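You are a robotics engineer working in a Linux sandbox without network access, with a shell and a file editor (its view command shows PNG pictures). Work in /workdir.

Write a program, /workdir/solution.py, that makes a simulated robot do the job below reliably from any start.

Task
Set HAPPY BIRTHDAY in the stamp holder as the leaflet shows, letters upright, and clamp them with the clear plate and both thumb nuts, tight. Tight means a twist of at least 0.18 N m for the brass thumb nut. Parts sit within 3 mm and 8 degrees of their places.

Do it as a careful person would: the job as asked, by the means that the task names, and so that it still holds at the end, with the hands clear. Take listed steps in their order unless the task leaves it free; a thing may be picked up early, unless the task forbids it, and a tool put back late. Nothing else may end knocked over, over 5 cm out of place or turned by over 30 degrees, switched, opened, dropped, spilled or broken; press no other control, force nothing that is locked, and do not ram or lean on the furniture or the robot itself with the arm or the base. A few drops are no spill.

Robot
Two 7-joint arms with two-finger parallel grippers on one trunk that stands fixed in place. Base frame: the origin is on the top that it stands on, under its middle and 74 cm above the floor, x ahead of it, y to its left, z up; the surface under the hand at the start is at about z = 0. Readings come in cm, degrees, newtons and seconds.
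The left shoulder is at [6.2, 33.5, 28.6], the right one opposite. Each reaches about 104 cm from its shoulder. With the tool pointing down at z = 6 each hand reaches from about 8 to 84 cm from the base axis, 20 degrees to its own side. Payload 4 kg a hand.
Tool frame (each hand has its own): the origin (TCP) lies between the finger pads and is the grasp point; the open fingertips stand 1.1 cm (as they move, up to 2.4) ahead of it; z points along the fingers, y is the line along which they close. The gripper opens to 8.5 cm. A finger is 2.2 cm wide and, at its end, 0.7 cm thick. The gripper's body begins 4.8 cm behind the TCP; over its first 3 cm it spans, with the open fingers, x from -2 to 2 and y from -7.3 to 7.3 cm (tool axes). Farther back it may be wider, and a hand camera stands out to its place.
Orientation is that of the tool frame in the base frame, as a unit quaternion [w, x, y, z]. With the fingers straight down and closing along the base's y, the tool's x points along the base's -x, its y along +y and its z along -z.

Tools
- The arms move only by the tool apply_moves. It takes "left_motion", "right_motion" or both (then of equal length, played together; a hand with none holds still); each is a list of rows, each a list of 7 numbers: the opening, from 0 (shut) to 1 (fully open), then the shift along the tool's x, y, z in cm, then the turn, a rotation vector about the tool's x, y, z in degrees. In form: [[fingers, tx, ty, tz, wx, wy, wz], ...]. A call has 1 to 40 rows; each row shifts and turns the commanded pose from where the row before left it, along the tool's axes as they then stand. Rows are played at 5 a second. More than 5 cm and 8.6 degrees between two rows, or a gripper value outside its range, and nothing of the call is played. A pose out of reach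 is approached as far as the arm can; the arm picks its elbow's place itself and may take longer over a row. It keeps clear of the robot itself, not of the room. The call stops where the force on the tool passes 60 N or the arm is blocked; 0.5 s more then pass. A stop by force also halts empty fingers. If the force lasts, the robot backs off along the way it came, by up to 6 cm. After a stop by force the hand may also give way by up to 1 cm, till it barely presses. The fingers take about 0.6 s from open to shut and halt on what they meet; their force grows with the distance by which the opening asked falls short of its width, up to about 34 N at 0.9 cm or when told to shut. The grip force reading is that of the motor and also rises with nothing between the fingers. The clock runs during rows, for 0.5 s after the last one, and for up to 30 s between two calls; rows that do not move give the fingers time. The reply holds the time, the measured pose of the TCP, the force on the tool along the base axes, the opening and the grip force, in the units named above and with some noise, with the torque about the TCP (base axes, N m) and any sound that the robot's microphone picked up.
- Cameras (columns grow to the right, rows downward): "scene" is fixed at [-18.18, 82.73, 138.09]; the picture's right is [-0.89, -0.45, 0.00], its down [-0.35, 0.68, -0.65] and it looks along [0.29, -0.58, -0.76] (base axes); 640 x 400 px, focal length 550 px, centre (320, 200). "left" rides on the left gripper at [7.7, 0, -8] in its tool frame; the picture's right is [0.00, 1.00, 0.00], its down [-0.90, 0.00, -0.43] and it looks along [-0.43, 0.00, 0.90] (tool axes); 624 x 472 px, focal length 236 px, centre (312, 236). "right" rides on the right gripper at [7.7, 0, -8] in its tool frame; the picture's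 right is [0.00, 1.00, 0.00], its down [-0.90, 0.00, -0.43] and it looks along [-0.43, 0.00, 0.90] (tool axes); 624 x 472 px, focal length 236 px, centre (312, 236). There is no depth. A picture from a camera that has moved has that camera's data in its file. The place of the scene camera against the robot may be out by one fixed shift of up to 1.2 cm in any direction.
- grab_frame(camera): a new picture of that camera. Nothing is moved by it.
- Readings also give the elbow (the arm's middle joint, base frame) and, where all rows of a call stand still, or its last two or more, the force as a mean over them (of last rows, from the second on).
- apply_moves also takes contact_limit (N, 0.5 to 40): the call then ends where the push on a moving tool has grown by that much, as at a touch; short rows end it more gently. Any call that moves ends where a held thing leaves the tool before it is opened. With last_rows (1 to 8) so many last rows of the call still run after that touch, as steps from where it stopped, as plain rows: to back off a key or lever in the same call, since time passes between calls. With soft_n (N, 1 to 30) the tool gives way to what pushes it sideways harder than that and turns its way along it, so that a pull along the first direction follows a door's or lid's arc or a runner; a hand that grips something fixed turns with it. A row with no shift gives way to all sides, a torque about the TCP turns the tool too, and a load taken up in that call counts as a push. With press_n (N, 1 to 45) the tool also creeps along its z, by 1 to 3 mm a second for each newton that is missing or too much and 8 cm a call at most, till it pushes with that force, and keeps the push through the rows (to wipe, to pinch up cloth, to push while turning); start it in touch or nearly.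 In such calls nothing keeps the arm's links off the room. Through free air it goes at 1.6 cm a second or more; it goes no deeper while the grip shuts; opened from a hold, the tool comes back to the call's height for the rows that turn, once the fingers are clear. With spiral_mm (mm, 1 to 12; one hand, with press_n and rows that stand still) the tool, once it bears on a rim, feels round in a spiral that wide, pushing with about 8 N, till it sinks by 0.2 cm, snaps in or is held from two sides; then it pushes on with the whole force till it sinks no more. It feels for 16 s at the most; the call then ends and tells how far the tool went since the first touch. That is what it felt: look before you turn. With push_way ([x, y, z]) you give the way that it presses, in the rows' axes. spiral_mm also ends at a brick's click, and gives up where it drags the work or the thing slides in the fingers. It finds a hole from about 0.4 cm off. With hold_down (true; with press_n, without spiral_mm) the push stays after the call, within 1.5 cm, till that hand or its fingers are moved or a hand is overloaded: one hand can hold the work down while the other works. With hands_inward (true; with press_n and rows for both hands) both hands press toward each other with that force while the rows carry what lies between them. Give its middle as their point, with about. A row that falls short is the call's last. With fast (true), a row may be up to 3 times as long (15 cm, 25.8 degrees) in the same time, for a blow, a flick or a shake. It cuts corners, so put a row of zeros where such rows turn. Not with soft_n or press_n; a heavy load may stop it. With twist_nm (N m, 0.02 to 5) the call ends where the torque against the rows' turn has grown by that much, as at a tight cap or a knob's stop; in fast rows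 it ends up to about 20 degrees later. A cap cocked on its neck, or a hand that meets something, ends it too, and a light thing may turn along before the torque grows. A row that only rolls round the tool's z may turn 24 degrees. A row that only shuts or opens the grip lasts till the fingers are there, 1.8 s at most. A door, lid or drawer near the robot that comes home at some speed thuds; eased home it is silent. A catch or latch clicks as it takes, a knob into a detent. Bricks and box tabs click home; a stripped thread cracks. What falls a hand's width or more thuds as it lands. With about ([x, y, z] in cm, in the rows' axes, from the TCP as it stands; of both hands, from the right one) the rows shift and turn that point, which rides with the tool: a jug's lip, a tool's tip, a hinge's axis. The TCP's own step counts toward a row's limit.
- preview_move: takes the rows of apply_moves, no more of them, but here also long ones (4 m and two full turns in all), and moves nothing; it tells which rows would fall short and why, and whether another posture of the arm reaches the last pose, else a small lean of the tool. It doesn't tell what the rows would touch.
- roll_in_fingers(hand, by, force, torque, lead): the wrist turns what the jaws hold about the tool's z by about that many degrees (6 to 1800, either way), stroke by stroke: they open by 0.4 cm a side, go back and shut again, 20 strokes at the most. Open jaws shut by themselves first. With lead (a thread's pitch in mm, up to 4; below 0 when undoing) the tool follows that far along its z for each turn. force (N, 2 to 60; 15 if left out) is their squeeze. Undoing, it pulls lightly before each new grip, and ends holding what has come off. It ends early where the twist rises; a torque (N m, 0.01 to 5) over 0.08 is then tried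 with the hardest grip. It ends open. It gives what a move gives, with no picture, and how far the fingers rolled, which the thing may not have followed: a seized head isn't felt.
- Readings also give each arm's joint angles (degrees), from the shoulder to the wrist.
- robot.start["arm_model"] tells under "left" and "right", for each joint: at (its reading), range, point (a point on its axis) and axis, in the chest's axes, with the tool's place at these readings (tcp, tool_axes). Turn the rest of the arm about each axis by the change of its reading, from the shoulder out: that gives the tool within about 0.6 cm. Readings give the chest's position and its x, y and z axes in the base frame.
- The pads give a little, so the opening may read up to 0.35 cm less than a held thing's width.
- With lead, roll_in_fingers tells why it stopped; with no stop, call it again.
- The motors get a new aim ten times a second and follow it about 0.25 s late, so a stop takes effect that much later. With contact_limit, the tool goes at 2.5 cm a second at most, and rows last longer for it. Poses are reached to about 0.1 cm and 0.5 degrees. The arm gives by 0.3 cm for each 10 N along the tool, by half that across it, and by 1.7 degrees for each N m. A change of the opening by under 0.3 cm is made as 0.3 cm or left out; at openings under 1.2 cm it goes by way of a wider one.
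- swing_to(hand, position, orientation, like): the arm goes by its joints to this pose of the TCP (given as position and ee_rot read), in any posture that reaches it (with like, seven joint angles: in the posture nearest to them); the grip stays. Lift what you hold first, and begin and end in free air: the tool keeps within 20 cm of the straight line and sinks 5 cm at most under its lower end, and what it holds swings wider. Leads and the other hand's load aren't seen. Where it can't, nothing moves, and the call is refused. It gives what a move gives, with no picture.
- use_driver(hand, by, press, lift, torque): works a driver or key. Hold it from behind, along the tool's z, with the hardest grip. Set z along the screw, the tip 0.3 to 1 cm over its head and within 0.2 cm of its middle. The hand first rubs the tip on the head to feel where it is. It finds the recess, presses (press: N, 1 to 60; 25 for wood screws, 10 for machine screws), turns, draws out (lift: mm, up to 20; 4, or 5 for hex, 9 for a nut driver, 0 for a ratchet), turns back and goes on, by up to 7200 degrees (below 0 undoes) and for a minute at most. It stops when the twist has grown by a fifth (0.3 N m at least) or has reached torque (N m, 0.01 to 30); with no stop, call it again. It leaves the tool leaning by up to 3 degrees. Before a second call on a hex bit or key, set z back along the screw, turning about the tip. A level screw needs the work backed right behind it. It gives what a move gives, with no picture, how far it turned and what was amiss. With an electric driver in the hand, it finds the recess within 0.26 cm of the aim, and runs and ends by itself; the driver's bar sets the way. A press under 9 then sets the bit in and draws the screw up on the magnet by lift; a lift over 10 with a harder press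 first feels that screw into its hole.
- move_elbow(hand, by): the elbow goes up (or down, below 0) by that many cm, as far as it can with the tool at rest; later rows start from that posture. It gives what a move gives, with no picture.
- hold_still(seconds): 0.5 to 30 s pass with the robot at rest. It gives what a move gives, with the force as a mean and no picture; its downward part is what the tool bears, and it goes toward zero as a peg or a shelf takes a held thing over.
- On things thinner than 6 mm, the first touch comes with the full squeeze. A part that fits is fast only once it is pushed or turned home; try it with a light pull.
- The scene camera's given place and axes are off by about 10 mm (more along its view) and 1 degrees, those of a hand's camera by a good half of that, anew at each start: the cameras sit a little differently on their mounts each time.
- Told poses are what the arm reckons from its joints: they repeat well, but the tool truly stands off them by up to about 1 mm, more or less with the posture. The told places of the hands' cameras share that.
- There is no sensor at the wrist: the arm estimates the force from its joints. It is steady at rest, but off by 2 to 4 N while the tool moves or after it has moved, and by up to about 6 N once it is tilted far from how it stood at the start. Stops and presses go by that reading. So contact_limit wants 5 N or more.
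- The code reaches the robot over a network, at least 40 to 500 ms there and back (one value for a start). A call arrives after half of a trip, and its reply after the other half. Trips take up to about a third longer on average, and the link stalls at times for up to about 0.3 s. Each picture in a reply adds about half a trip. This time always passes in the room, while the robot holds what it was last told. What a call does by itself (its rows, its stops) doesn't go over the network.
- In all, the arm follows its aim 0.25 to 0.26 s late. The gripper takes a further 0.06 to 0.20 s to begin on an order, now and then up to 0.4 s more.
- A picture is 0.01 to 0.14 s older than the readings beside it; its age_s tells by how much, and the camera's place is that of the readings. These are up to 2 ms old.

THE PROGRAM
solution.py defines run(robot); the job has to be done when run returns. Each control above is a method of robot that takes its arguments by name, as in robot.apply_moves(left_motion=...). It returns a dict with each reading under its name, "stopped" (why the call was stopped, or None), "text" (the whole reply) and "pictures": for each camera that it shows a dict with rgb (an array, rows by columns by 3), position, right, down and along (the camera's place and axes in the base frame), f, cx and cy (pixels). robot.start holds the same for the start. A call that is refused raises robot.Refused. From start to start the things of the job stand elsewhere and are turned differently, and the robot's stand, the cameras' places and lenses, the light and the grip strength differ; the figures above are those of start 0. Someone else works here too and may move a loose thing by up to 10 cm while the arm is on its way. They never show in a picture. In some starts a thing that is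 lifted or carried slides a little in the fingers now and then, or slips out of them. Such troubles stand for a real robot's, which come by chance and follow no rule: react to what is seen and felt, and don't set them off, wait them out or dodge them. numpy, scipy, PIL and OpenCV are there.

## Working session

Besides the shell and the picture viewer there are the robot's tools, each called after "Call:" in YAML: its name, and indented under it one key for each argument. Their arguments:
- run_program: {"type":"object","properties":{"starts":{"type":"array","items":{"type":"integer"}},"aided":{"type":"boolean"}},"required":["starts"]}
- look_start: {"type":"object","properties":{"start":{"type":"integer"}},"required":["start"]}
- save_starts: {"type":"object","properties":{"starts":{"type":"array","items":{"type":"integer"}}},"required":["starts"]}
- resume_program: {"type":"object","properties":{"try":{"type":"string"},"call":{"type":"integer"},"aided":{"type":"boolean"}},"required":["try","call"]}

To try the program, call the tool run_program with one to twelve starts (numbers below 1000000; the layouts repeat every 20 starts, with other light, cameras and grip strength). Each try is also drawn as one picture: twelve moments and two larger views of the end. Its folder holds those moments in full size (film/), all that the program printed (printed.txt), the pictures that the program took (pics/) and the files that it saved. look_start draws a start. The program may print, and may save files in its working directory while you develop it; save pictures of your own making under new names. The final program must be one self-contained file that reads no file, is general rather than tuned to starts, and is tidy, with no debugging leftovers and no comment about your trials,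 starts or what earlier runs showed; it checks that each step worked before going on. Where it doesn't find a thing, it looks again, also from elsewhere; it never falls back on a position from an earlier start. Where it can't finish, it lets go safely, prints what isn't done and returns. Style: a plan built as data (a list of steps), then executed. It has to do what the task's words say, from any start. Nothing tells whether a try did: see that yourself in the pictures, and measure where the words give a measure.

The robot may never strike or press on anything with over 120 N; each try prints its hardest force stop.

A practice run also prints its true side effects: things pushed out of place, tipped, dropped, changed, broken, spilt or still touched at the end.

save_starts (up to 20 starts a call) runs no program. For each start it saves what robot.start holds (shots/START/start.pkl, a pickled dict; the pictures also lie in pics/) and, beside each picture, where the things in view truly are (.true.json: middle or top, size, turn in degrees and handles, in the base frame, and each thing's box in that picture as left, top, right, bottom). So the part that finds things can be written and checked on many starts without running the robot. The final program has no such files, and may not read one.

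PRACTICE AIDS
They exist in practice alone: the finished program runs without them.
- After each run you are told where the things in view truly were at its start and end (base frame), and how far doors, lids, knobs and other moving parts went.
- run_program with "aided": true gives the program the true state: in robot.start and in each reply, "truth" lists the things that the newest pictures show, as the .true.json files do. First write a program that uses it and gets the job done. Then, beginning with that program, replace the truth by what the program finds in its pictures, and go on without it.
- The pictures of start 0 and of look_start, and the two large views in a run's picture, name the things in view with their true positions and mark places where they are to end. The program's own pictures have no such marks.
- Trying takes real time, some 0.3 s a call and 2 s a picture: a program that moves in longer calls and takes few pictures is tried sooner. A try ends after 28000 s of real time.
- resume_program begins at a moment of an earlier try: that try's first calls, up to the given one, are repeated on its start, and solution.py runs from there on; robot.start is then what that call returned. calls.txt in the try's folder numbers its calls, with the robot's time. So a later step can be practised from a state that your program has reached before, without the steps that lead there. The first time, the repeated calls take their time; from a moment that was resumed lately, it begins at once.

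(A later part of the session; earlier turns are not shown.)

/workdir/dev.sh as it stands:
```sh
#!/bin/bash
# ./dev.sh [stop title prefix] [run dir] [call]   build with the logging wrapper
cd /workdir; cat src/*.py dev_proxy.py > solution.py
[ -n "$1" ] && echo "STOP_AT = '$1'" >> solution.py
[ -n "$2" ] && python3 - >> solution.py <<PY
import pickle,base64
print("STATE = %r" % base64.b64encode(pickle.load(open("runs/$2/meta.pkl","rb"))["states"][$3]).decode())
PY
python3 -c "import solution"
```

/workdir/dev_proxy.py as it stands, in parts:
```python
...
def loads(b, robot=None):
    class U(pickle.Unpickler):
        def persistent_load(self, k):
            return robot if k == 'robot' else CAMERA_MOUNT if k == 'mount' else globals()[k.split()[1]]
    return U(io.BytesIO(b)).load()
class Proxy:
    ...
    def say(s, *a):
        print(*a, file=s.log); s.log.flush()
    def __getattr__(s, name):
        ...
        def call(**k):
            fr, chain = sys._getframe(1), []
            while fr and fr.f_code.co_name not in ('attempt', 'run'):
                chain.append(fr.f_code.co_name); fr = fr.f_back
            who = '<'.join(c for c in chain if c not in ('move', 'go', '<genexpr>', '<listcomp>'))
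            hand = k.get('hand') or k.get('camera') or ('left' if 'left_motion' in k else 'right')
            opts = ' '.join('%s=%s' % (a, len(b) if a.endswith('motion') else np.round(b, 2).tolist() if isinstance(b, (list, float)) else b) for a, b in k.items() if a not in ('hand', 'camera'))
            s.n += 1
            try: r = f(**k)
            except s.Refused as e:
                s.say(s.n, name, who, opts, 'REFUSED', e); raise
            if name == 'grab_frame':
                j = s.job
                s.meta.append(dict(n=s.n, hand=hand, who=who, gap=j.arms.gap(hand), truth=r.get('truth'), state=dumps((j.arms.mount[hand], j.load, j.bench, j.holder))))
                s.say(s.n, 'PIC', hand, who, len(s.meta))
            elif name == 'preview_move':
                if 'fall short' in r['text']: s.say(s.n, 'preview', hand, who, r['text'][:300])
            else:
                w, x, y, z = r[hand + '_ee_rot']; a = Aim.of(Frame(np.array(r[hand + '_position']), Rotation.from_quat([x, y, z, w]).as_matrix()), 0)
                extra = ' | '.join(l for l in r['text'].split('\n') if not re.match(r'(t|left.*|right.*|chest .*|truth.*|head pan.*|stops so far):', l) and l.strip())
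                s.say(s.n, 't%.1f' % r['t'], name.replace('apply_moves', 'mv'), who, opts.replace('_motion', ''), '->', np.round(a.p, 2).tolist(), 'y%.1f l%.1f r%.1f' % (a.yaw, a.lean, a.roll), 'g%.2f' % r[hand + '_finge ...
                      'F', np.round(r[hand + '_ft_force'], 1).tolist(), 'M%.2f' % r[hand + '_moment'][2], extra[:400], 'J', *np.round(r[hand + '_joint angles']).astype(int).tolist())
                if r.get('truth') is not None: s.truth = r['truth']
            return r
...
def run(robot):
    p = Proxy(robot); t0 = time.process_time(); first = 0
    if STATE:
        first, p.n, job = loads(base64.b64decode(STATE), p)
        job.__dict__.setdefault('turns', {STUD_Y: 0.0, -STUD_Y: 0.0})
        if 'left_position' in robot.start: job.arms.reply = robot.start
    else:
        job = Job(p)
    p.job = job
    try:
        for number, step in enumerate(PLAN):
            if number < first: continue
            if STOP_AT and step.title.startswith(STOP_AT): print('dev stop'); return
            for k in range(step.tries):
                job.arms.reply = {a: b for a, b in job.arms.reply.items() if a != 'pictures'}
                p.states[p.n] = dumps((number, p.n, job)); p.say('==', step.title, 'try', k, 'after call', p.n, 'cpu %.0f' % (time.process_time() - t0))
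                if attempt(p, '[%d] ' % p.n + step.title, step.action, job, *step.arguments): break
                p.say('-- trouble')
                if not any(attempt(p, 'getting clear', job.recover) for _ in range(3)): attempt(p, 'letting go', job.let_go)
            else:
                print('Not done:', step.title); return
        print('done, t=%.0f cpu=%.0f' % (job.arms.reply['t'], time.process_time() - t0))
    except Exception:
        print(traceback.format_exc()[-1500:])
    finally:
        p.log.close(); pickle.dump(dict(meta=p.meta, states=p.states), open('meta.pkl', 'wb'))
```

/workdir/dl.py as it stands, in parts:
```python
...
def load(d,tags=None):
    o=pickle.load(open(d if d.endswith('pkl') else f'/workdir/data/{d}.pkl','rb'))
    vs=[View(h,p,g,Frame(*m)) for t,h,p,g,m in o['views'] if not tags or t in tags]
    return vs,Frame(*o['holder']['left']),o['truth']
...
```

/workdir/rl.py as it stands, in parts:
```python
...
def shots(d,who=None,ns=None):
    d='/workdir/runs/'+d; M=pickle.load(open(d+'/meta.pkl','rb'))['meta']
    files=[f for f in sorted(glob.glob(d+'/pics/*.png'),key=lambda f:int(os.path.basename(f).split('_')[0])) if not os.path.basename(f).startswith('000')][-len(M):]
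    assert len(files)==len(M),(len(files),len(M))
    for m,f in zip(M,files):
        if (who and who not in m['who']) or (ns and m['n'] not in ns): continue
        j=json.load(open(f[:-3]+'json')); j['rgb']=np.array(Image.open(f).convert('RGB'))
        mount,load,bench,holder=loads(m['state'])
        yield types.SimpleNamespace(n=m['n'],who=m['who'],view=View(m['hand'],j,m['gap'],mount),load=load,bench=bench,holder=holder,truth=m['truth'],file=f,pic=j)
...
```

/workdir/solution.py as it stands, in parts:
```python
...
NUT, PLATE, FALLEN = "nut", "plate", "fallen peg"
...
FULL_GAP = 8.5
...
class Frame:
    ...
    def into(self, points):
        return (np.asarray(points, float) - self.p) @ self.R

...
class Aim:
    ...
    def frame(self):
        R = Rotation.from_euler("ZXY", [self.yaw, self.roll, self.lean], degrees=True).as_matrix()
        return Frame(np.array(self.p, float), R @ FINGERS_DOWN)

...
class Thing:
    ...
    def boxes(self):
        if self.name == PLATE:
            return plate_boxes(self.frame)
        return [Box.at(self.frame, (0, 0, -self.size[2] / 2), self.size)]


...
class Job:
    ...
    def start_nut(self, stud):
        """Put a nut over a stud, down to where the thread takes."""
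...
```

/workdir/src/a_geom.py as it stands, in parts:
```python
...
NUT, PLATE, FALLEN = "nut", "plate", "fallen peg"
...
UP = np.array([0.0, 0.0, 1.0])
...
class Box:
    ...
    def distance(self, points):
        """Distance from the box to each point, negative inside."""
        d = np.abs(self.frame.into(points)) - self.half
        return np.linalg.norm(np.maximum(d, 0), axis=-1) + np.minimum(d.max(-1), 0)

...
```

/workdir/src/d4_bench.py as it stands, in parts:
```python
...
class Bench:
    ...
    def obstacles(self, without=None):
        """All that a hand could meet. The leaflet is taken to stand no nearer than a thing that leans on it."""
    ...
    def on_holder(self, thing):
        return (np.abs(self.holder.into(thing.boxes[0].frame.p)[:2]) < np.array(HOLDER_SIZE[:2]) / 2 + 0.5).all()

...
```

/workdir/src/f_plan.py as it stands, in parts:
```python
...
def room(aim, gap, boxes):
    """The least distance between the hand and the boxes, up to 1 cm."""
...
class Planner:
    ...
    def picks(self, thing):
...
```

```bash
cd /workdir && cat > dev_drop.py <<'E'


# ---- dev: make drops on purpose
import random
_rng = random.Random()
_drops = {}
P_DROP = {PLATE: (0.5, 1), NUT: (1.0, 4)}
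_getattr = Proxy.__getattr__
def _scene(s):
    s.n += 1
    return s.r.grab_frame(camera='scene')['truth']
def _ga(s, name):
    f = _getattr(s, name)
    if name != 'apply_moves': return f
    def call(**k):
        fr, chain = sys._getframe(1), []
        while fr: chain.append(fr.f_code.co_name); fr = fr.f_back
        way = s.job.load if s.job else None
        if not _drops: _rng.seed(str(s.start['left_position']) + str(s.start['pictures']['scene']['position']) + SEED); _drops[0] = 0
        if way is None or 'travel' not in chain or way.hand + '_motion' not in k or 'recover' in chain: return f(**k)
        nm = way.thing.name; rows = [list(r) for r in k[way.hand + '_motion']]
        key = nm if nm in P_DROP else len(s.job.bench.placed)
        p, most = P_DROP.get(nm, (P_PEG, 1))
        if len(rows) < 4 or _drops.get(key, 0) >= most or _rng.random() > p: return f(**k)
        _drops[key] = _drops.get(key, 0) + 1
        at = _rng.randrange(0, len(rows) - 1)
        rows = rows[:at + 2]
        for r in rows[at:]: r[0] = (way.width + 1.2) / FULL_GAP
        r = f(**{way.hand + '_motion': rows + [[rows[-1][0], 0, 0, 0, 0, 0, 0]]})
        r = f(**{way.hand + '_motion': [[0.0, 0, 0, 0, 0, 0, 0]]})
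        H = s.job.bench.holder; here = np.array(r[way.hand + '_position'])
        known = [t.boxes[0].frame.p for t in s.job.bench.things if t.name != PLATE]
        T = [t for t in _scene(s) if ('plate' in t['name'] if nm == PLATE else ('nut' if nm == NUT else 'peg') in t['name'] and min(np.linalg.norm(np.array(t['centre']) - q) for q in known) > 0.6)]
        txt = '%d DROP %s at %s -> %s' % (s.n, nm, H.into(here).round().astype(int).tolist(), [(t['name'].split()[1], (H.into(t['centre']) + [0, 0, 3.2]).round(1).tolist(), t['tilt']) for t in T])
        print(txt); s.say(txt)
        return dict(r, stopped='dev drop')
    return call
Proxy.__getattr__ = _ga
def _only_start(self, stud):
    if stud not in self.bench.placed: self.start_nut(stud)
PLAN = [replace(st, action=_only_start) if st.title.startswith('run the') else st for st in PLAN if 'tighten' not in st.title]
_att = attempt
def attempt(robot, title, action, *arguments):
    try:
        action(*arguments)
    except (Trouble, robot.Refused) as trouble:
        if 'dev drop' not in str(trouble): print(f"{title}: {str(trouble)[:90]}")
        robot.say('!!', title, trouble)
        if 'is in sight' in str(trouble): raise RuntimeError('lost')
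        return False
    return True
SEED, P_PEG = 'a', 0.4
E
sed -i "s/if not os.path.basename(f).startswith('000')\]/if not os.path.basename(f).startswith('000') and 'scene' not in os.path.basename(f)]/" rl.py
sed -i "s/print(traceback.format_exc()\[-1500:\])/print('lost' if 'lost' in traceback.format_exc()[-8:] else traceback.format_exc()[-1500:])/; s/if c not in ('move', 'go', /if c not in ('move', 'go', 'call', /" dev_proxy.py
./dev.sh && cat dev_drop.py >> solution.py && python3 -c "import solution"; python3 -c "
import pickle; s=pickle.load(open('shots/2/start.pkl','rb')); print(list(s['pictures']['scene'].keys()))"
```

```text
['position', 'right', 'down', 'along', 'f', 'cx', 'cy', 'age_s', 'rgb']
```

Call:
run_program:
  starts: [6002,6003,6004,6007,6008,6010,6012,6016]
  aided: true

```text
start 6002: the program ran to its end; ended at 1003 s after 572 calls; force stops 0; side effects: none; picture: runs/023_start6002/film.png
truly, at the start (base frame, cm): letter h peg middle [38.2, 20.1, 3.5], turned 157.0 degrees; letter a peg middle [40.8, -23.7, 3.5], turned 170.0 degrees; letter p peg middle [27.5, 20.0, 3.7], turned -90.0 degrees; letter p peg middle [30.4, -35.9, 3.5], turned -72.0 degrees; letter y peg middle [30.3, 38.6, 3.5], turned 10.0 degrees; letter b peg middle [29.8, -15.4, 3.5], turned 94.0 degrees; letter i peg middle [47.4, 28.7, 3.5], turned 163.0 degrees; letter r peg middle [45.2, -14.3, 3.5], turned -21.0 degrees; letter t peg middle [32.9, -0.4, 3.5], turned -70.0 degrees; letter h peg middle [46.6, -25.9, 3.5], turned 42.0 degrees; letter d peg middle [42.5, 26.2, 3.5], turned -115.0 degrees; letter a peg middle [31.3, 19.9, 3.5], turned -144.0 degrees; letter y peg middle [32.8, -4.0, 3.5], turned 69.0 degrees; clamp plate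 middle [38.5, 3.0, 4.0], turned -90.0 degrees; brass thumb nut middle [45.3, 15.4, 2.4], turned -151.0 degrees; brass thumb nut middle [44.5, -7.4, 2.4], turned 162.0 degrees
truly, at the end (base frame, cm): letter h peg middle [28.9, 7.0, 3.6], turned -90.0 degrees; letter a peg middle [28.9, 5.0, 3.6], turned -90.0 degrees; letter p peg middle [28.9, 2.9, 3.6], turned -90.0 degrees; letter p peg middle [28.9, 0.9, 3.6], turned -91.0 degrees; letter y peg middle [28.8, -1.1, 3.6], turned -90.0 degrees; letter b peg middle [25.0, 9.9, 3.6], turned -90.0 degrees; letter i peg middle [25.1, 8.1, 3.6], turned -90.0 degrees; letter r peg middle [25.0, 6.1, 3.6], turned -90.0 degrees; letter t peg middle [25.1, 3.9, 3.6], turned -90.0 degrees; letter h peg middle [25.0, 1.9, 3.6], turned -90.0 degrees; letter d peg middle [25.0, -0.1, 3.6], turned -90.0 degrees; letter a peg middle [25.0, -2.1, 3.6], turned -90.0 degrees; letter y peg middle [25.0, -4.1, 3.6], turned -90.0 degrees; clamp plate middle [26.9, 2.9, 7.3], turned -90.0 degrees; brass thumb nut middle [36.7, 15.9, 2.4], turned -71.0 degrees; brass thumb nut middle [32.6, 9.5, 2.4], turned -146.0 degrees
[35] set the right camera right: the holder's edges do not fit the pictures
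[51] set the right camera right: the holder's edges do not fit the pictures
119 DROP A at [6, -8, 11] -> [('a', [7.4, -11.1, 3.5], 0)]
161 DROP P at [3, -26, 11] -> [('p', [3.6, -33.4, 2.3], 90)]
261 DROP I at [20, 27, 11] -> [('i', [20.3, 29.7, 2.3], 90)]
359 DROP D at [8, 11, 11] -> [('d', [11.6, 17.2, 3.5], 0)]
402 DROP Y at [0, -7, 11] -> [('y', [2.5, -9.3, 4.0], 90)]
459 DROP plate at [11, 0, 11] -> [('plate', [11.5, 0.1, 3.9], 0)]
508 DROP nut at [9, 11, 11] -> [('thumb', [7.2, 13.8, 2.3], 0)]
527 DROP nut at [3, 6, 11] -> [('thumb', [5.7, 6.4, 2.3], 180)]
547 DROP nut at [0, 10, 11] -> [('thumb', [9.8, 12.8, 2.3], 180)]
[557] run the left nut down onto the plate: there was no room to grasp the nut
[572] run the left nut down onto the plate: there was no room to grasp the nut
[572] run the left nut down onto the plate: there was no room to grasp the nut
[572] run the left nut down onto the plate: there was no room to grasp the nut
[572] run the left nut down onto the plate: there was no room to grasp the nut
Not done: run the left nut down onto the plate

start 6003: the program ran to its end; ended at 778 s after 450 calls; force stops 0; side effects: none; picture: runs/023_start6003/film.png
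truly, at the start (base frame, cm): letter h peg middle [31.6, 21.3, 3.5], turned -99.0 degrees; letter a peg middle [35.4, -27.7, 3.5], turned -155.0 degrees; letter p peg middle [38.7, 17.6, 3.5], turned 127.0 degrees; letter p peg middle [36.5, -22.0, 3.5], turned -14.0 degrees; letter y peg middle [24.9, 30.4, 3.5], turned 84.0 degrees; letter b peg middle [28.0, 8.6, 3.5], turned -89.0 degrees; letter i peg middle [43.1, 25.1, 3.5], turned -115.0 degrees; letter r peg middle [35.9, -6.8, 3.5], turned -37.0 degrees; letter t peg middle [39.5, 22.5, 3.5], turned -99.0 degrees; letter h peg middle [25.9, -28.5, 3.5], turned -164.0 degrees; letter d peg middle [43.0, 16.4, 3.5], turned -75.0 degrees; letter a peg middle [40.4, 8.3, 3.5], turned 34.0 degrees; letter y peg middle [26.3, -5.6, 3.5], turned 33.0 degrees; clamp plate middle [33.5, 8.0, 4.0], turned -90.0 degrees; brass thumb nut middle [26.4, 23.0, 2.4], turned -117.0 degrees; brass thumb nut middle [39.7, 4.1, 2.4], turned 4.0 degrees
truly, at the end (base frame, cm): letter h peg middle [20.0, 7.0, 3.6], turned -90.0 degrees; clamp plate middle [22.0, 8.0, 7.3], turned -90.0 degrees; brass thumb nut middle [26.4, 23.0, 2.4], turned -117.0 degrees; letter n peg middle [22.5, -22.8, 3.7], turned -90.0 degrees; letter e peg middle [22.5, 34.2, 3.7], turned -90.0 degrees; letter k peg middle [29.5, -13.6, 3.7], turned -90.0 degrees; address label middle [32.3, 84.0, 7.5], turned -90.0 degrees; label feeder middle [36.1, 84.0, 3.8], turned -90.0 degrees; stamp setting board middle [28.0, 8.0, 1.4], turned -90.0 degrees; stamp holder middle [22.0, 8.0, 4.6], turned -90.0 degrees; letter stamp leaflet middle [55.8, 5.5, 13.3], turned -89.0 degrees
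123 DROP Y at [4, -12, 11] -> [('y', [4.4, -13.1, 3.5], 0)]
191 DROP T at [17, 14, 11] -> [('t', [17.6, 14.6, 3.5], 0)]
261 DROP Y at [4, 22, 11] -> [('y', [3.8, 24.8, 2.3], 90)]
340 DROP plate at [0, 0, 9] -> [('plate', [0.1, -0.0, 7.3], 0)]
[349] lay the plate over the studs: no plate is in sight
lost

start 6004: the program ran to its end; ended at 389 s after 282 calls; force stops 0; side effects: none; picture: runs/023_start6004/film.png
truly, at the start (base frame, cm): letter h peg middle [25.7, 16.8, 3.5], turned 95.0 degrees; letter a peg middle [42.6, -25.9, 3.5], turned 94.0 degrees; letter p peg middle [27.6, 11.8, 3.5], turned -68.0 degrees; letter p peg middle [34.1, -26.9, 3.5], turned -136.0 degrees; letter y peg middle [22.0, 32.8, 3.5], turned 54.0 degrees; letter b peg middle [28.5, -16.1, 3.5], turned 89.0 degrees; letter i peg middle [32.9, 37.0, 3.5], turned 171.0 degrees; letter r peg middle [32.0, -19.8, 3.5], turned 178.0 degrees; letter t peg middle [38.0, 11.7, 3.5], turned -44.0 degrees; letter h peg middle [38.3, -37.0, 3.5], turned -161.0 degrees; letter d peg middle [25.4, 30.3, 3.5], turned -70.0 degrees; letter a peg middle [28.3, 5.3, 3.5], turned 105.0 degrees; letter y peg middle [39.0, -13.3, 3.5], turned 36.0 degrees; clamp plate middle [33.5, -2.0, 4.0], turned -90.0 degrees; brass thumb nut middle [33.5, 16.0, 2.4], turned 75.0 degrees; brass thumb nut middle [40.4, -8.1, 2.4], turned -97.0 degrees
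truly, at the end (base frame, cm): letter h peg middle [25.7, 16.8, 3.5], turned 95.0 degrees; letter y peg middle [22.0, 32.8, 3.5], turned 54.0 degrees; letter d peg middle [25.4, 30.3, 3.5], turned -70.0 degrees; brass thumb nut middle [33.5, 16.0, 2.4], turned 75.0 degrees; letter n peg middle [22.5, -32.8, 3.7], turned -90.0 degrees; letter e peg middle [22.5, 24.2, 3.7], turned -90.0 degrees; letter k peg middle [29.5, -23.6, 3.7], turned -90.0 degrees; label feeder middle [36.1, 74.0, 3.8], turned -90.0 degrees; stamp setting board middle [28.0, -2.0, 1.4], turned -90.0 degrees; letter stamp leaflet middle [57.3, -3.1, 13.3], turned -91.0 degrees; stamp holder middle [22.0, -2.0, 4.6], turned -90.0 degrees
178 DROP T at [4, 5, 11] -> [('t', [5.7, 9.9, 2.4], 90), ('a', [5.0, 6.8, 3.2], 52)]
[187] set letter 9, T: no T is in sight
lost

start 6007: the program ran to its end; ended at 485 s after 241 calls; force stops 0; side effects: none; picture: runs/023_start6007/film.png
truly, at the start (base frame, cm): letter h peg middle [40.9, 17.2, 3.5], turned -80.0 degrees; letter a peg middle [26.7, -26.2, 3.5], turned -173.0 degrees; letter p peg middle [33.3, 13.2, 3.5], turned -26.0 degrees; letter p peg middle [25.4, -38.4, 3.5], turned 30.0 degrees; letter y peg middle [40.1, 25.9, 3.5], turned -95.0 degrees; letter b peg middle [26.1, -22.5, 3.5], turned -117.0 degrees; letter i peg middle [22.7, 35.9, 3.5], turned -96.0 degrees; letter r peg middle [24.5, -16.2, 3.5], turned -32.0 degrees; letter t peg middle [27.7, 11.6, 3.5], turned 48.0 degrees; letter h peg middle [43.6, -25.4, 3.5], turned -170.0 degrees; letter d peg middle [26.1, 37.3, 3.5], turned -91.0 degrees; letter a peg middle [28.0, -9.7, 3.5], turned -12.0 degrees; letter y peg middle [32.8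, -19.4, 3.5], turned 19.0 degrees; clamp plate middle [33.5, -2.0, 4.0], turned -90.0 degrees; brass thumb nut middle [41.8, 0.6, 2.4], turned 125.0 degrees; brass thumb nut middle [39.7, -11.9, 2.4], turned 34.0 degrees
truly, at the end (base frame, cm): letter h peg middle [40.9, 17.2, 3.5], turned -80.0 degrees; letter a peg middle [26.7, -26.2, 3.5], turned -173.0 degrees; letter p peg middle [23.9, -2.0, 3.6], turned -90.0 degrees; letter p peg middle [23.9, -4.0, 3.6], turned -90.0 degrees; letter y peg middle [42.4, 28.5, 2.3], turned -179.0 degrees; letter b peg middle [26.4, -6.1, 3.4], turned -91.0 degrees; letter i peg middle [22.7, 35.9, 3.5], turned -96.0 degrees; letter r peg middle [24.5, -16.2, 3.5], turned -32.0 degrees; letter t peg middle [27.7, 11.6, 3.5], turned 48.0 degrees; letter h peg middle [23.8, 2.0, 3.6], turned -90.0 degrees; letter d peg middle [26.1, 37.3, 3.5], turned -91.0 degrees; letter a peg middle [24.0, 0.1, 3.6], turned -90.0 degrees; letter y peg middle [23.9, -6.0, 3.6], turned -91.0 degrees; clamp plate middle [33.5, -2.0, 4.0], turned -90.0 degrees; brass thumb nut middle [41.8, 0.6, 2.4], turned 125.0 degrees; brass thumb nut middle [39.7, -11.9, 2.4], turned 34.0 degrees
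126 DROP Y at [16, 23, 11] -> [('y', [20.4, 30.5, 2.3], 90)]
169 DROP B at [3, 0, 11] -> [('b', [4.4, -4.1, 3.4], 35)]
[178] set letter 6, B: there was no room to grasp the fallen peg
[187] set letter 6, B: there was no room to grasp the fallen peg
[196] set letter 6, B: there was no room to grasp the fallen peg
[205] set letter 6, B: there was no room to grasp the fallen peg
[214] set letter 6, B: there was no room to grasp the fallen peg
[223] set letter 6, B: there was no room to grasp the fallen peg
[232] set letter 6, B: there was no room to grasp the fallen peg
Not done: set letter 6, B

start 6008: the program ran to its end; ended at 1150 s after 835 calls; force stops 0; side effects: none; picture: runs/023_start6008/film.png
truly, at the start (base frame, cm): letter h peg middle [38.6, 24.4, 3.5], turned 81.0 degrees; letter a peg middle [26.6, -33.3, 3.5], turned -80.0 degrees; letter p peg middle [34.5, 20.4, 3.5], turned -138.0 degrees; letter p peg middle [33.2, -24.9, 3.5], turned -95.0 degrees; letter y peg middle [32.7, 27.1, 3.5], turned 36.0 degrees; letter b peg middle [28.0, -10.7, 3.5], turned 160.0 degrees; letter i peg middle [31.7, 36.6, 3.5], turned 94.0 degrees; letter r peg middle [41.4, 4.3, 3.5], turned 82.0 degrees; letter t peg middle [39.2, 17.2, 3.5], turned -54.0 degrees; letter h peg middle [35.2, -28.5, 3.5], turned -81.0 degrees; letter d peg middle [37.8, 37.3, 3.5], turned 107.0 degrees; letter a peg middle [29.5, 20.0, 3.7], turned -90.0 degrees; letter y peg middle [40.3, -14.8, 3.5], turned 3.0 degrees; clamp plate middle [33.5, 3.0, 4.0], turned -90.0 degrees; brass thumb nut middle [41.9, 9.6, 2.4], turned 135.0 degrees; brass thumb nut middle [36.5, -16.0, 2.4], turned -90.0 degrees
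truly, at the end (base frame, cm): letter h peg middle [24.0, 6.9, 3.6], turned -90.0 degrees; letter a peg middle [20.1, -2.1, 3.6], turned -90.0 degrees; letter p peg middle [24.0, 0.9, 3.6], turned -90.0 degrees; letter p peg middle [24.0, 3.0, 3.6], turned -90.0 degrees; letter y peg middle [24.0, -1.1, 3.6], turned -90.0 degrees; letter b peg middle [20.2, 10.0, 3.6], turned -90.0 degrees; letter i peg middle [20.1, 8.0, 3.6], turned -90.0 degrees; letter r peg middle [20.1, 6.0, 3.6], turned -91.0 degrees; letter t peg middle [20.1, 4.0, 3.6], turned -90.0 degrees; letter h peg middle [20.1, 2.0, 3.6], turned -91.0 degrees; letter d peg middle [20.1, -0.1, 3.6], turned -90.0 degrees; letter a peg middle [24.0, 5.0, 3.6], turned -90.0 degrees; letter y peg middle [20.1, -4.1, 3.6], turned -90.0 degrees; clamp plate middle [21.9, 2.9, 7.3], turned -90.0 degrees; brass thumb nut middle [39.3, 10.5, 2.6], turned 128.0 degrees; brass thumb nut middle [30.9, -10.1, 2.4], turned 90.0 degrees
75 DROP H at [11, -23, 11] -> [('h', [20.2, -30.9, 2.4], 90)]
[110] set letter 3, P: the P is no longer where it was seen
143 DROP fallen peg at [19, -29, 11] -> [('p', [12.4, 17.5, 3.6], 0), ('h', [19.7, -30.4, 2.4], 90)]
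236 DROP Y at [9, 17, 11] -> [('y', [11.4, 20.7, 2.3], 90)]
[245] set letter 5, Y: the Y is no longer where it was seen
328 DROP T at [-2, 0, 11] -> [('t', [-3.0, -3.6, 3.9], 90), ('y', [18.2, -17.8, 3.4], 0)]
396 DROP D at [5, 13, 11] -> [('d', [5.8, 10.2, 2.3], 90)]
[405] set letter 11, D: the arm can't follow the planned path
493 DROP A at [-2, -5, 8] -> [('a', [-3.2, -7.4, 4.0], 90)]
577 DROP Y at [13, -15, 11] -> [('y', [16.0, -16.1, 2.3], 90)]
[587] set letter 13, Y: the left hand did not get where it was sent: stopped in row 3 (left hand): the held thing 
677 DROP plate at [8, 0, 11] -> [('plate', [11.5, 0.3, 3.9], 0)]
725 DROP nut at [12, 8, 11] -> [('thumb', [17.3, 7.5, 2.5], 47)]
744 DROP nut at [10, -11, 11] -> [('thumb', [14.5, -18.8, 2.3], 0)]
762 DROP nut at [6, -3, 11] -> [('thumb', [17.3, 7.5, 2.5], 47), ('thumb', [8.8, -13.1, 2.3], 180)]
[772] run the left nut down onto the plate: there was no room to grasp the nut
[835] run the left nut down onto the plate: there was no room to grasp the nut
[835] run the left nut down onto the plate: there was no room to grasp the nut
[835] run the left nut down onto the plate: there was no room to grasp the nut
[835] run the left nut down onto the plate: there was no room to grasp the nut
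Not done: run the left nut down onto the plate

start 6010: the program ran to its end; ended at 470 s after 216 calls; force stops 0; side effects: none; picture: runs/023_start6010/film.png
truly, at the start (base frame, cm): letter h peg middle [45.9, 15.3, 3.5], turned -160.0 degrees; letter a peg middle [45.6, -20.5, 3.5], turned 67.0 degrees; letter p peg middle [31.4, 18.1, 3.5], turned 84.0 degrees; letter p peg middle [37.9, -31.0, 3.5], turned 154.0 degrees; letter y peg middle [47.8, 19.2, 3.5], turned -171.0 degrees; letter b peg middle [27.5, -14.0, 3.7], turned -177.0 degrees; letter i peg middle [48.5, 30.2, 3.5], turned 45.0 degrees; letter r peg middle [41.5, -17.6, 3.5], turned 177.0 degrees; letter t peg middle [38.0, 17.9, 3.5], turned 159.0 degrees; letter h peg middle [25.7, -30.8, 3.5], turned 55.0 degrees; letter d peg middle [38.1, 29.7, 3.5], turned 134.0 degrees; letter a peg middle [45.7, -8.3, 3.5], turned -63.0 degrees; letter y peg middle [38.5, -13.6, 3.5], turned 156.0 degrees; clamp plate middle [38.5, 3.0, 4.0], turned -90.0 degrees; brass thumb nut middle [46.8, -0.6, 2.4], turned -119.0 degrees; brass thumb nut middle [45.6, 5.6, 2.4], turned -31.0 degrees
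truly, at the end (base frame, cm): letter h peg middle [28.9, 7.0, 3.6], turned -90.0 degrees; letter a peg middle [45.6, -20.5, 3.5], turned 67.0 degrees; letter p peg middle [31.2, 21.3, 2.3], turned 19.0 degrees; letter p peg middle [28.9, 3.0, 3.6], turned -90.0 degrees; letter y peg middle [47.8, 19.2, 3.5], turned -171.0 degrees; letter b peg middle [27.5, -14.0, 3.7], turned -177.0 degrees; letter i peg middle [48.5, 30.2, 3.5], turned 45.0 degrees; letter r peg middle [41.5, -17.6, 3.5], turned 177.0 degrees; letter t peg middle [41.8, 19.0, 3.5], turned -140.0 degrees; letter h peg middle [25.7, -30.8, 3.5], turned 55.0 degrees; letter d peg middle [38.1, 29.7, 3.5], turned 134.0 degrees; letter a peg middle [28.9, 5.0, 3.6], turned -90.0 degrees; letter y peg middle [38.5, -13.6, 3.5], turned 156.0 degrees; clamp plate middle [38.5, 3.0, 4.0], turned -90.0 degrees; brass thumb nut middle [46.8, -0.6, 2.4], turned -119.0 degrees; brass thumb nut middle [45.6, 5.6, 2.4], turned -31.0 degrees
101 DROP P at [3, -5, 11] -> [('p', [7.5, -7.0, 3.4], 0)]
132 DROP P at [5, 16, 11] -> [('p', [4.2, 18.3, 2.3], 90)]
[141] set letter 4, P: there was no room to grasp the fallen peg
[162] set letter 4, P: there was no room to grasp the fallen peg
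[171] set letter 4, P: there was no room to grasp the fallen peg
[180] set letter 4, P: there was no room to grasp the fallen peg
[189] set letter 4, P: there was no room to grasp the fallen peg
[198] set letter 4, P: there was no room to grasp the fallen peg
[207] set letter 4, P: there was no room to grasp the fallen peg
Not done: set letter 4, P

start 6012: the program ran to its end; ended at 551 s after 408 calls; force stops 0; side effects: none; picture: runs/023_start6012/film.png
truly, at the start (base frame, cm): letter h peg middle [50.8, 18.0, 3.5], turned 69.0 degrees; letter a peg middle [47.1, -36.0, 3.5], turned -101.0 degrees; letter p peg middle [40.8, 11.4, 3.5], turned -169.0 degrees; letter p peg middle [52.8, -5.9, 3.5], turned 121.0 degrees; letter y peg middle [44.1, 33.1, 3.5], turned 41.0 degrees; letter b peg middle [42.8, -23.1, 3.5], turned 110.0 degrees; letter i peg middle [45.4, 20.2, 3.5], turned 91.0 degrees; letter r peg middle [49.4, -2.6, 3.5], turned 3.0 degrees; letter t peg middle [38.2, -2.2, 3.5], turned -160.0 degrees; letter h peg middle [44.4, -28.6, 3.5], turned 172.0 degrees; letter d peg middle [31.2, 36.3, 3.5], turned -96.0 degrees; letter a peg middle [49.2, 14.6, 3.5], turned -28.0 degrees; letter y peg middle [48.7, -12.6, 3.5], turned 65.0 degrees; clamp plate middle [43.5, -2.0, 4.0], turned -90.0 degrees; brass thumb nut middle [49.8, 6.9, 2.4], turned -171.0 degrees; brass thumb nut middle [49.7, -21.6, 2.4], turned -63.0 degrees
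truly, at the end (base frame, cm): letter h peg middle [33.8, 2.0, 3.6], turned -90.0 degrees; letter a peg middle [33.9, 0.0, 3.6], turned -90.0 degrees; letter p peg middle [33.8, -3.9, 3.6], turned -90.0 degrees; letter p peg middle [33.8, -2.0, 3.6], turned -90.0 degrees; letter y peg middle [33.9, -6.0, 3.6], turned -90.0 degrees; letter b peg middle [30.1, 5.0, 3.6], turned -90.0 degrees; letter i peg middle [30.1, 3.1, 3.6], turned 90.0 degrees; letter r peg middle [30.1, 1.1, 3.6], turned -89.0 degrees; letter t peg middle [30.1, -1.0, 3.6], turned -90.0 degrees; letter h peg middle [30.1, -3.0, 3.6], turned -90.0 degrees; letter d peg middle [30.1, -5.0, 3.6], turned -89.0 degrees; letter a peg middle [24.0, -15.6, 2.3], turned 166.0 degrees; letter y peg middle [48.7, -12.6, 3.5], turned 65.0 degrees; clamp plate middle [43.5, -2.0, 4.0], turned -90.0 degrees; brass thumb nut middle [49.8, 6.9, 2.4], turned -171.0 degrees; brass thumb nut middle [49.7, -21.6, 2.4], turned -63.0 degrees
139 DROP B at [8, -14, 11] -> [('b', [1.2, -13.6, 2.3], 90)]
222 DROP I at [10, 18, 11] -> [('i', [13.4, 22.2, 3.5], 0)]
303 DROP A at [-2, -6, 11] -> [('a', [-8.0, -13.5, 2.3], 90)]
[313] set letter 12, A: no A is in sight
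lost

start 6016: the program ran to its end; ended at 592 s after 283 calls; force stops 0; side effects: none; picture: runs/023_start6016/film.png
truly, at the start (base frame, cm): letter h peg middle [51.1, -1.1, 3.5], turned -165.0 degrees; letter a peg middle [48.6, -22.5, 3.5], turned 17.0 degrees; letter p peg middle [49.1, 12.2, 3.5], turned 97.0 degrees; letter p peg middle [52.7, -21.3, 3.5], turned 76.0 degrees; letter y peg middle [35.8, 36.2, 3.5], turned 35.0 degrees; letter b peg middle [32.5, -18.6, 3.7], turned -90.0 degrees; letter i peg middle [42.4, 26.0, 3.5], turned 5.0 degrees; letter r peg middle [43.6, -14.1, 3.5], turned -5.0 degrees; letter t peg middle [38.2, -2.8, 3.5], turned 22.0 degrees; letter h peg middle [32.2, -34.5, 3.5], turned -180.0 degrees; letter d peg middle [40.6, 37.4, 3.5], turned -16.0 degrees; letter a peg middle [35.1, 24.6, 3.5], turned 126.0 degrees; letter y peg middle [51.5, -6.6, 3.5], turned 160.0 degrees; clamp plate middle [43.5, 3.0, 4.0], turned -90.0 degrees; brass thumb nut middle [49.3, 19.3, 2.4], turned 89.0 degrees; brass thumb nut middle [49.2, -14.0, 2.4], turned 81.0 degrees
truly, at the end (base frame, cm): letter h peg middle [33.9, 7.0, 3.6], turned -90.0 degrees; letter a peg middle [48.6, -22.5, 3.5], turned 17.0 degrees; letter p peg middle [33.9, 0.9, 3.6], turned -90.0 degrees; letter p peg middle [33.9, 3.0, 3.6], turned -89.0 degrees; letter y peg middle [33.9, -0.9, 3.6], turned -90.0 degrees; letter b peg middle [27.6, -5.0, 3.5], turned -87.0 degrees; letter r peg middle [43.6, -14.1, 3.5], turned -5.0 degrees; letter t peg middle [38.2, -2.8, 3.5], turned 22.0 degrees; letter h peg middle [32.2, -34.5, 3.5], turned -180.0 degrees; letter a peg middle [33.9, 5.0, 3.6], turned -90.0 degrees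; letter y peg middle [51.5, -6.6, 3.5], turned 160.0 degrees; clamp plate middle [43.5, 3.0, 4.0], turned -90.0 degrees; brass thumb nut middle [49.2, -14.0, 2.4], turned 81.0 degrees; stamp holder middle [32.0, 3.0, 4.6], turned -90.0 degrees; stamp setting board middle [38.0, 3.0, 1.4], turned -90.0 degrees; letter k peg middle [39.5, -18.6, 3.7], turned -90.0 degrees
117 DROP P at [14, 8, 11] -> [('p', [18.6, 8.0, 2.3], 90)]
209 DROP B at [-1, 2, 11] -> [('b', [-4.5, -7.9, 3.4], 139)]
[219] set letter 6, B: there was no room to grasp the fallen peg
[229] set letter 6, B: there was no room to grasp the fallen peg
[238] set letter 6, B: there was no room to grasp the fallen peg
[247] set letter 6, B: there was no room to grasp the fallen peg
[256] set letter 6, B: there was no room to grasp the fallen peg
[265] set letter 6, B: there was no room to grasp the fallen peg
[274] set letter 6, B: there was no room to grasp the fallen peg
Not done: set letter 6, B
```

```bash
cd /workdir
cat > t_st.py <<'E'
from rl import *
def state(r,n=None):
    M=pickle.load(open(f'runs/{r}/meta.pkl','rb'))
    n=n or max(M['states'])
    return loads(M['states'][n])[2]
def tell(job):
    B=job.bench
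    print('  ',[(t.name,B.holder.into(t.boxes[0].frame.p+3.2*UP).round(1).tolist(),round(t.frame.tilt)) for t in B.loose if t.name in (FALLEN,NUT,PLATE) or B.on_holder(t)],[k for k in B.placed if not isinstance(k,Slot)])
def blockers(job,thing,top=4):
    B,P=job.bench,job.planner; boxes=B.obstacles(thing); res=[]
    near=[(k,b) for k,b in enumerate(boxes) if b.distance(thing.frame.p)<12]
    for w in P.picks(thing):
        res.append((round(float(room(w.pick,w.gap,boxes)),2),w))
    for r,w in sorted(res,key=lambda r:-r[0])[:top]:
        k,b=min(near,key=lambda kb:room(w.pick,w.gap,[kb[1]]))
        print('    room',r,w.hand,'y%d l%d r%d w%.1f g%.1f c%.2f'%(w.pick.yaw,w.pick.lean,w.pick.roll,w.width,w.gap,w.cost),'by',B.holder.into(b.frame.p).round(1),(2*b.half).round(1))
    print('    picks',len(res))
if __name__=='__main__':
    for r in sys.argv[1:]:
        j=state(r); print(r); tell(j)
        for t in j.bench.loose:
            if t.name==FALLEN or (t.name==NUT and PLATE in j.bench.placed): blockers(j,t,2)
E
python3 t_st.py 023_start6002 023_start6008 023_start6007 023_start6010 023_start6016
```

```text
023_start6002
   [('fallen peg', [5.5, 6.6, 2.5], 55), ('fallen peg', [9.6, 13.0, 2.2], 63), ('nut', [9.7, 12.2, 2.4], 0)] ['plate']
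    room 0.35 right y143 l-47 r5 w1.5 g2.1 c0.76 by [ 0.   0.  -0.8] [ 7.2 22.4  1.7]
    room 0.29 right y143 l-40 r5 w1.5 g2.1 c0.73 by [ 0.   0.  -0.8] [ 7.2 22.4  1.7]
    picks 600
    room -0.31 right y-18 l-29 r-11 w1.5 g2.1 c1.51 by [ 9.7 12.2 -0.8] [2.8 2.8 1.7]
    room -0.31 right y161 l29 r11 w1.5 g2.1 c1.51 by [ 9.7 12.2 -0.8] [2.8 2.8 1.7]
    picks 602
    room 0.38 right y-29 l-10 r0 w2.7 g4.0 c0.16 by [ 6.  -0.  -2.4] [32.  80.   1.5]
    room 0.38 left y-29 l10 r0 w2.7 g4.0 c0.04 by [ 6.  -0.  -2.4] [32.  80.   1.5]
    picks 85
023_start6008
   [('fallen peg', [8.6, -13.1, 2.1], 51), ('nut', [9.3, -13.7, 2.3], 0), ('fallen peg', [17.5, 7.8, 1.9], 103)] ['plate']
    room 0.0 left y-41 l29 r10 w1.5 g2.6 c0.54 by [  9.3 -13.7  -0.8] [2.8 2.8 1.7]
    room 0.0 right y-41 l29 r10 w1.5 g2.6 c0.33 by [  9.3 -13.7  -0.8] [2.8 2.8 1.7]
    picks 436
    room -0.32 left y90 l9 r0 w2.7 g4.0 c0.70 by [  8.6 -13.1  -1.1] [1.5 1.5 4. ]
    room -0.32 right y90 l9 r0 w2.7 g4.0 c0.04 by [  8.6 -13.1  -1.1] [1.5 1.5 4. ]
    picks 82
    room 0.01 left y29 l0 r13 w4.0 g5.3 c0.58 by [ 6.  -0.  -2.4] [32.  80.   1.5]
    room 0.01 right y29 l0 r13 w4.0 g5.3 c0.66 by [ 6.  -0.  -2.4] [32.  80.   1.5]
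    picks 428
023_start6007
   [('nut', [19.9, 2.6, 2.4], 0), ('nut', [17.7, -9.9, 2.3], 0), ('plate', [11.5, 0.0, 2.5], 0), ('fallen peg', [20.3, 30.5, 2.3], 90), ('fallen peg', [4.4, -4.2, 3.4], 36)] []
    room 0.81 left y129 l0 r0 w4.0 g5.3 c1.05 by [ 6.   0.  -2.4] [32.  80.   1.5]
    room 0.81 left y129 l0 r0 w4.0 g5.3 c1.08 by [ 6.   0.  -2.4] [32.  80.   1.5]
    picks 312
    room 0.22 left y-1 l14 r0 w1.5 g2.6 c0.31 by [ 1.9 -2.   0.5] [1.5 1.5 4. ]
    room 0.22 right y-1 l14 r0 w1.5 g2.6 c0.27 by [ 1.9 -2.   0.5] [1.5 1.5 4. ]
    picks 228
023_start6010
   [('nut', [19.7, -3.6, 2.4], 0), ('nut', [18.6, 2.6, 2.4], 0), ('plate', [11.6, 0.0, 2.5], 0), ('fallen peg', [4.2, 18.2, 2.3], 90)] []
    room 0.05 left y21 l29 r0 w4.0 g5.3 c0.67 by [ 7.5 23.9 -0.9] [ 3.  17.   1.6]
    room -0.0 left y21 l29 r0 w4.0 g4.7 c0.97 by [ 7.5 23.9 -0.9] [ 3.  17.   1.6]
    picks 240
023_start6016
   [('nut', [17.3, 16.2, 2.3], 0), ('plate', [11.5, -0.0, 2.5], 0), ('nut', [17.1, -17.1, 2.3], 0), ('fallen peg', [-4.5, -8.0, 3.4], 138)] []
    room 0.43 left y4 l0 r0 w1.5 g2.1 c0.59 by [ 0.   0.  -0.8] [ 7.2 22.4  1.7]
    room 0.43 right y4 l0 r0 w1.5 g2.1 c0.81 by [ 0.   0.  -0.8] [ 7.2 22.4  1.7]
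    picks 606
```

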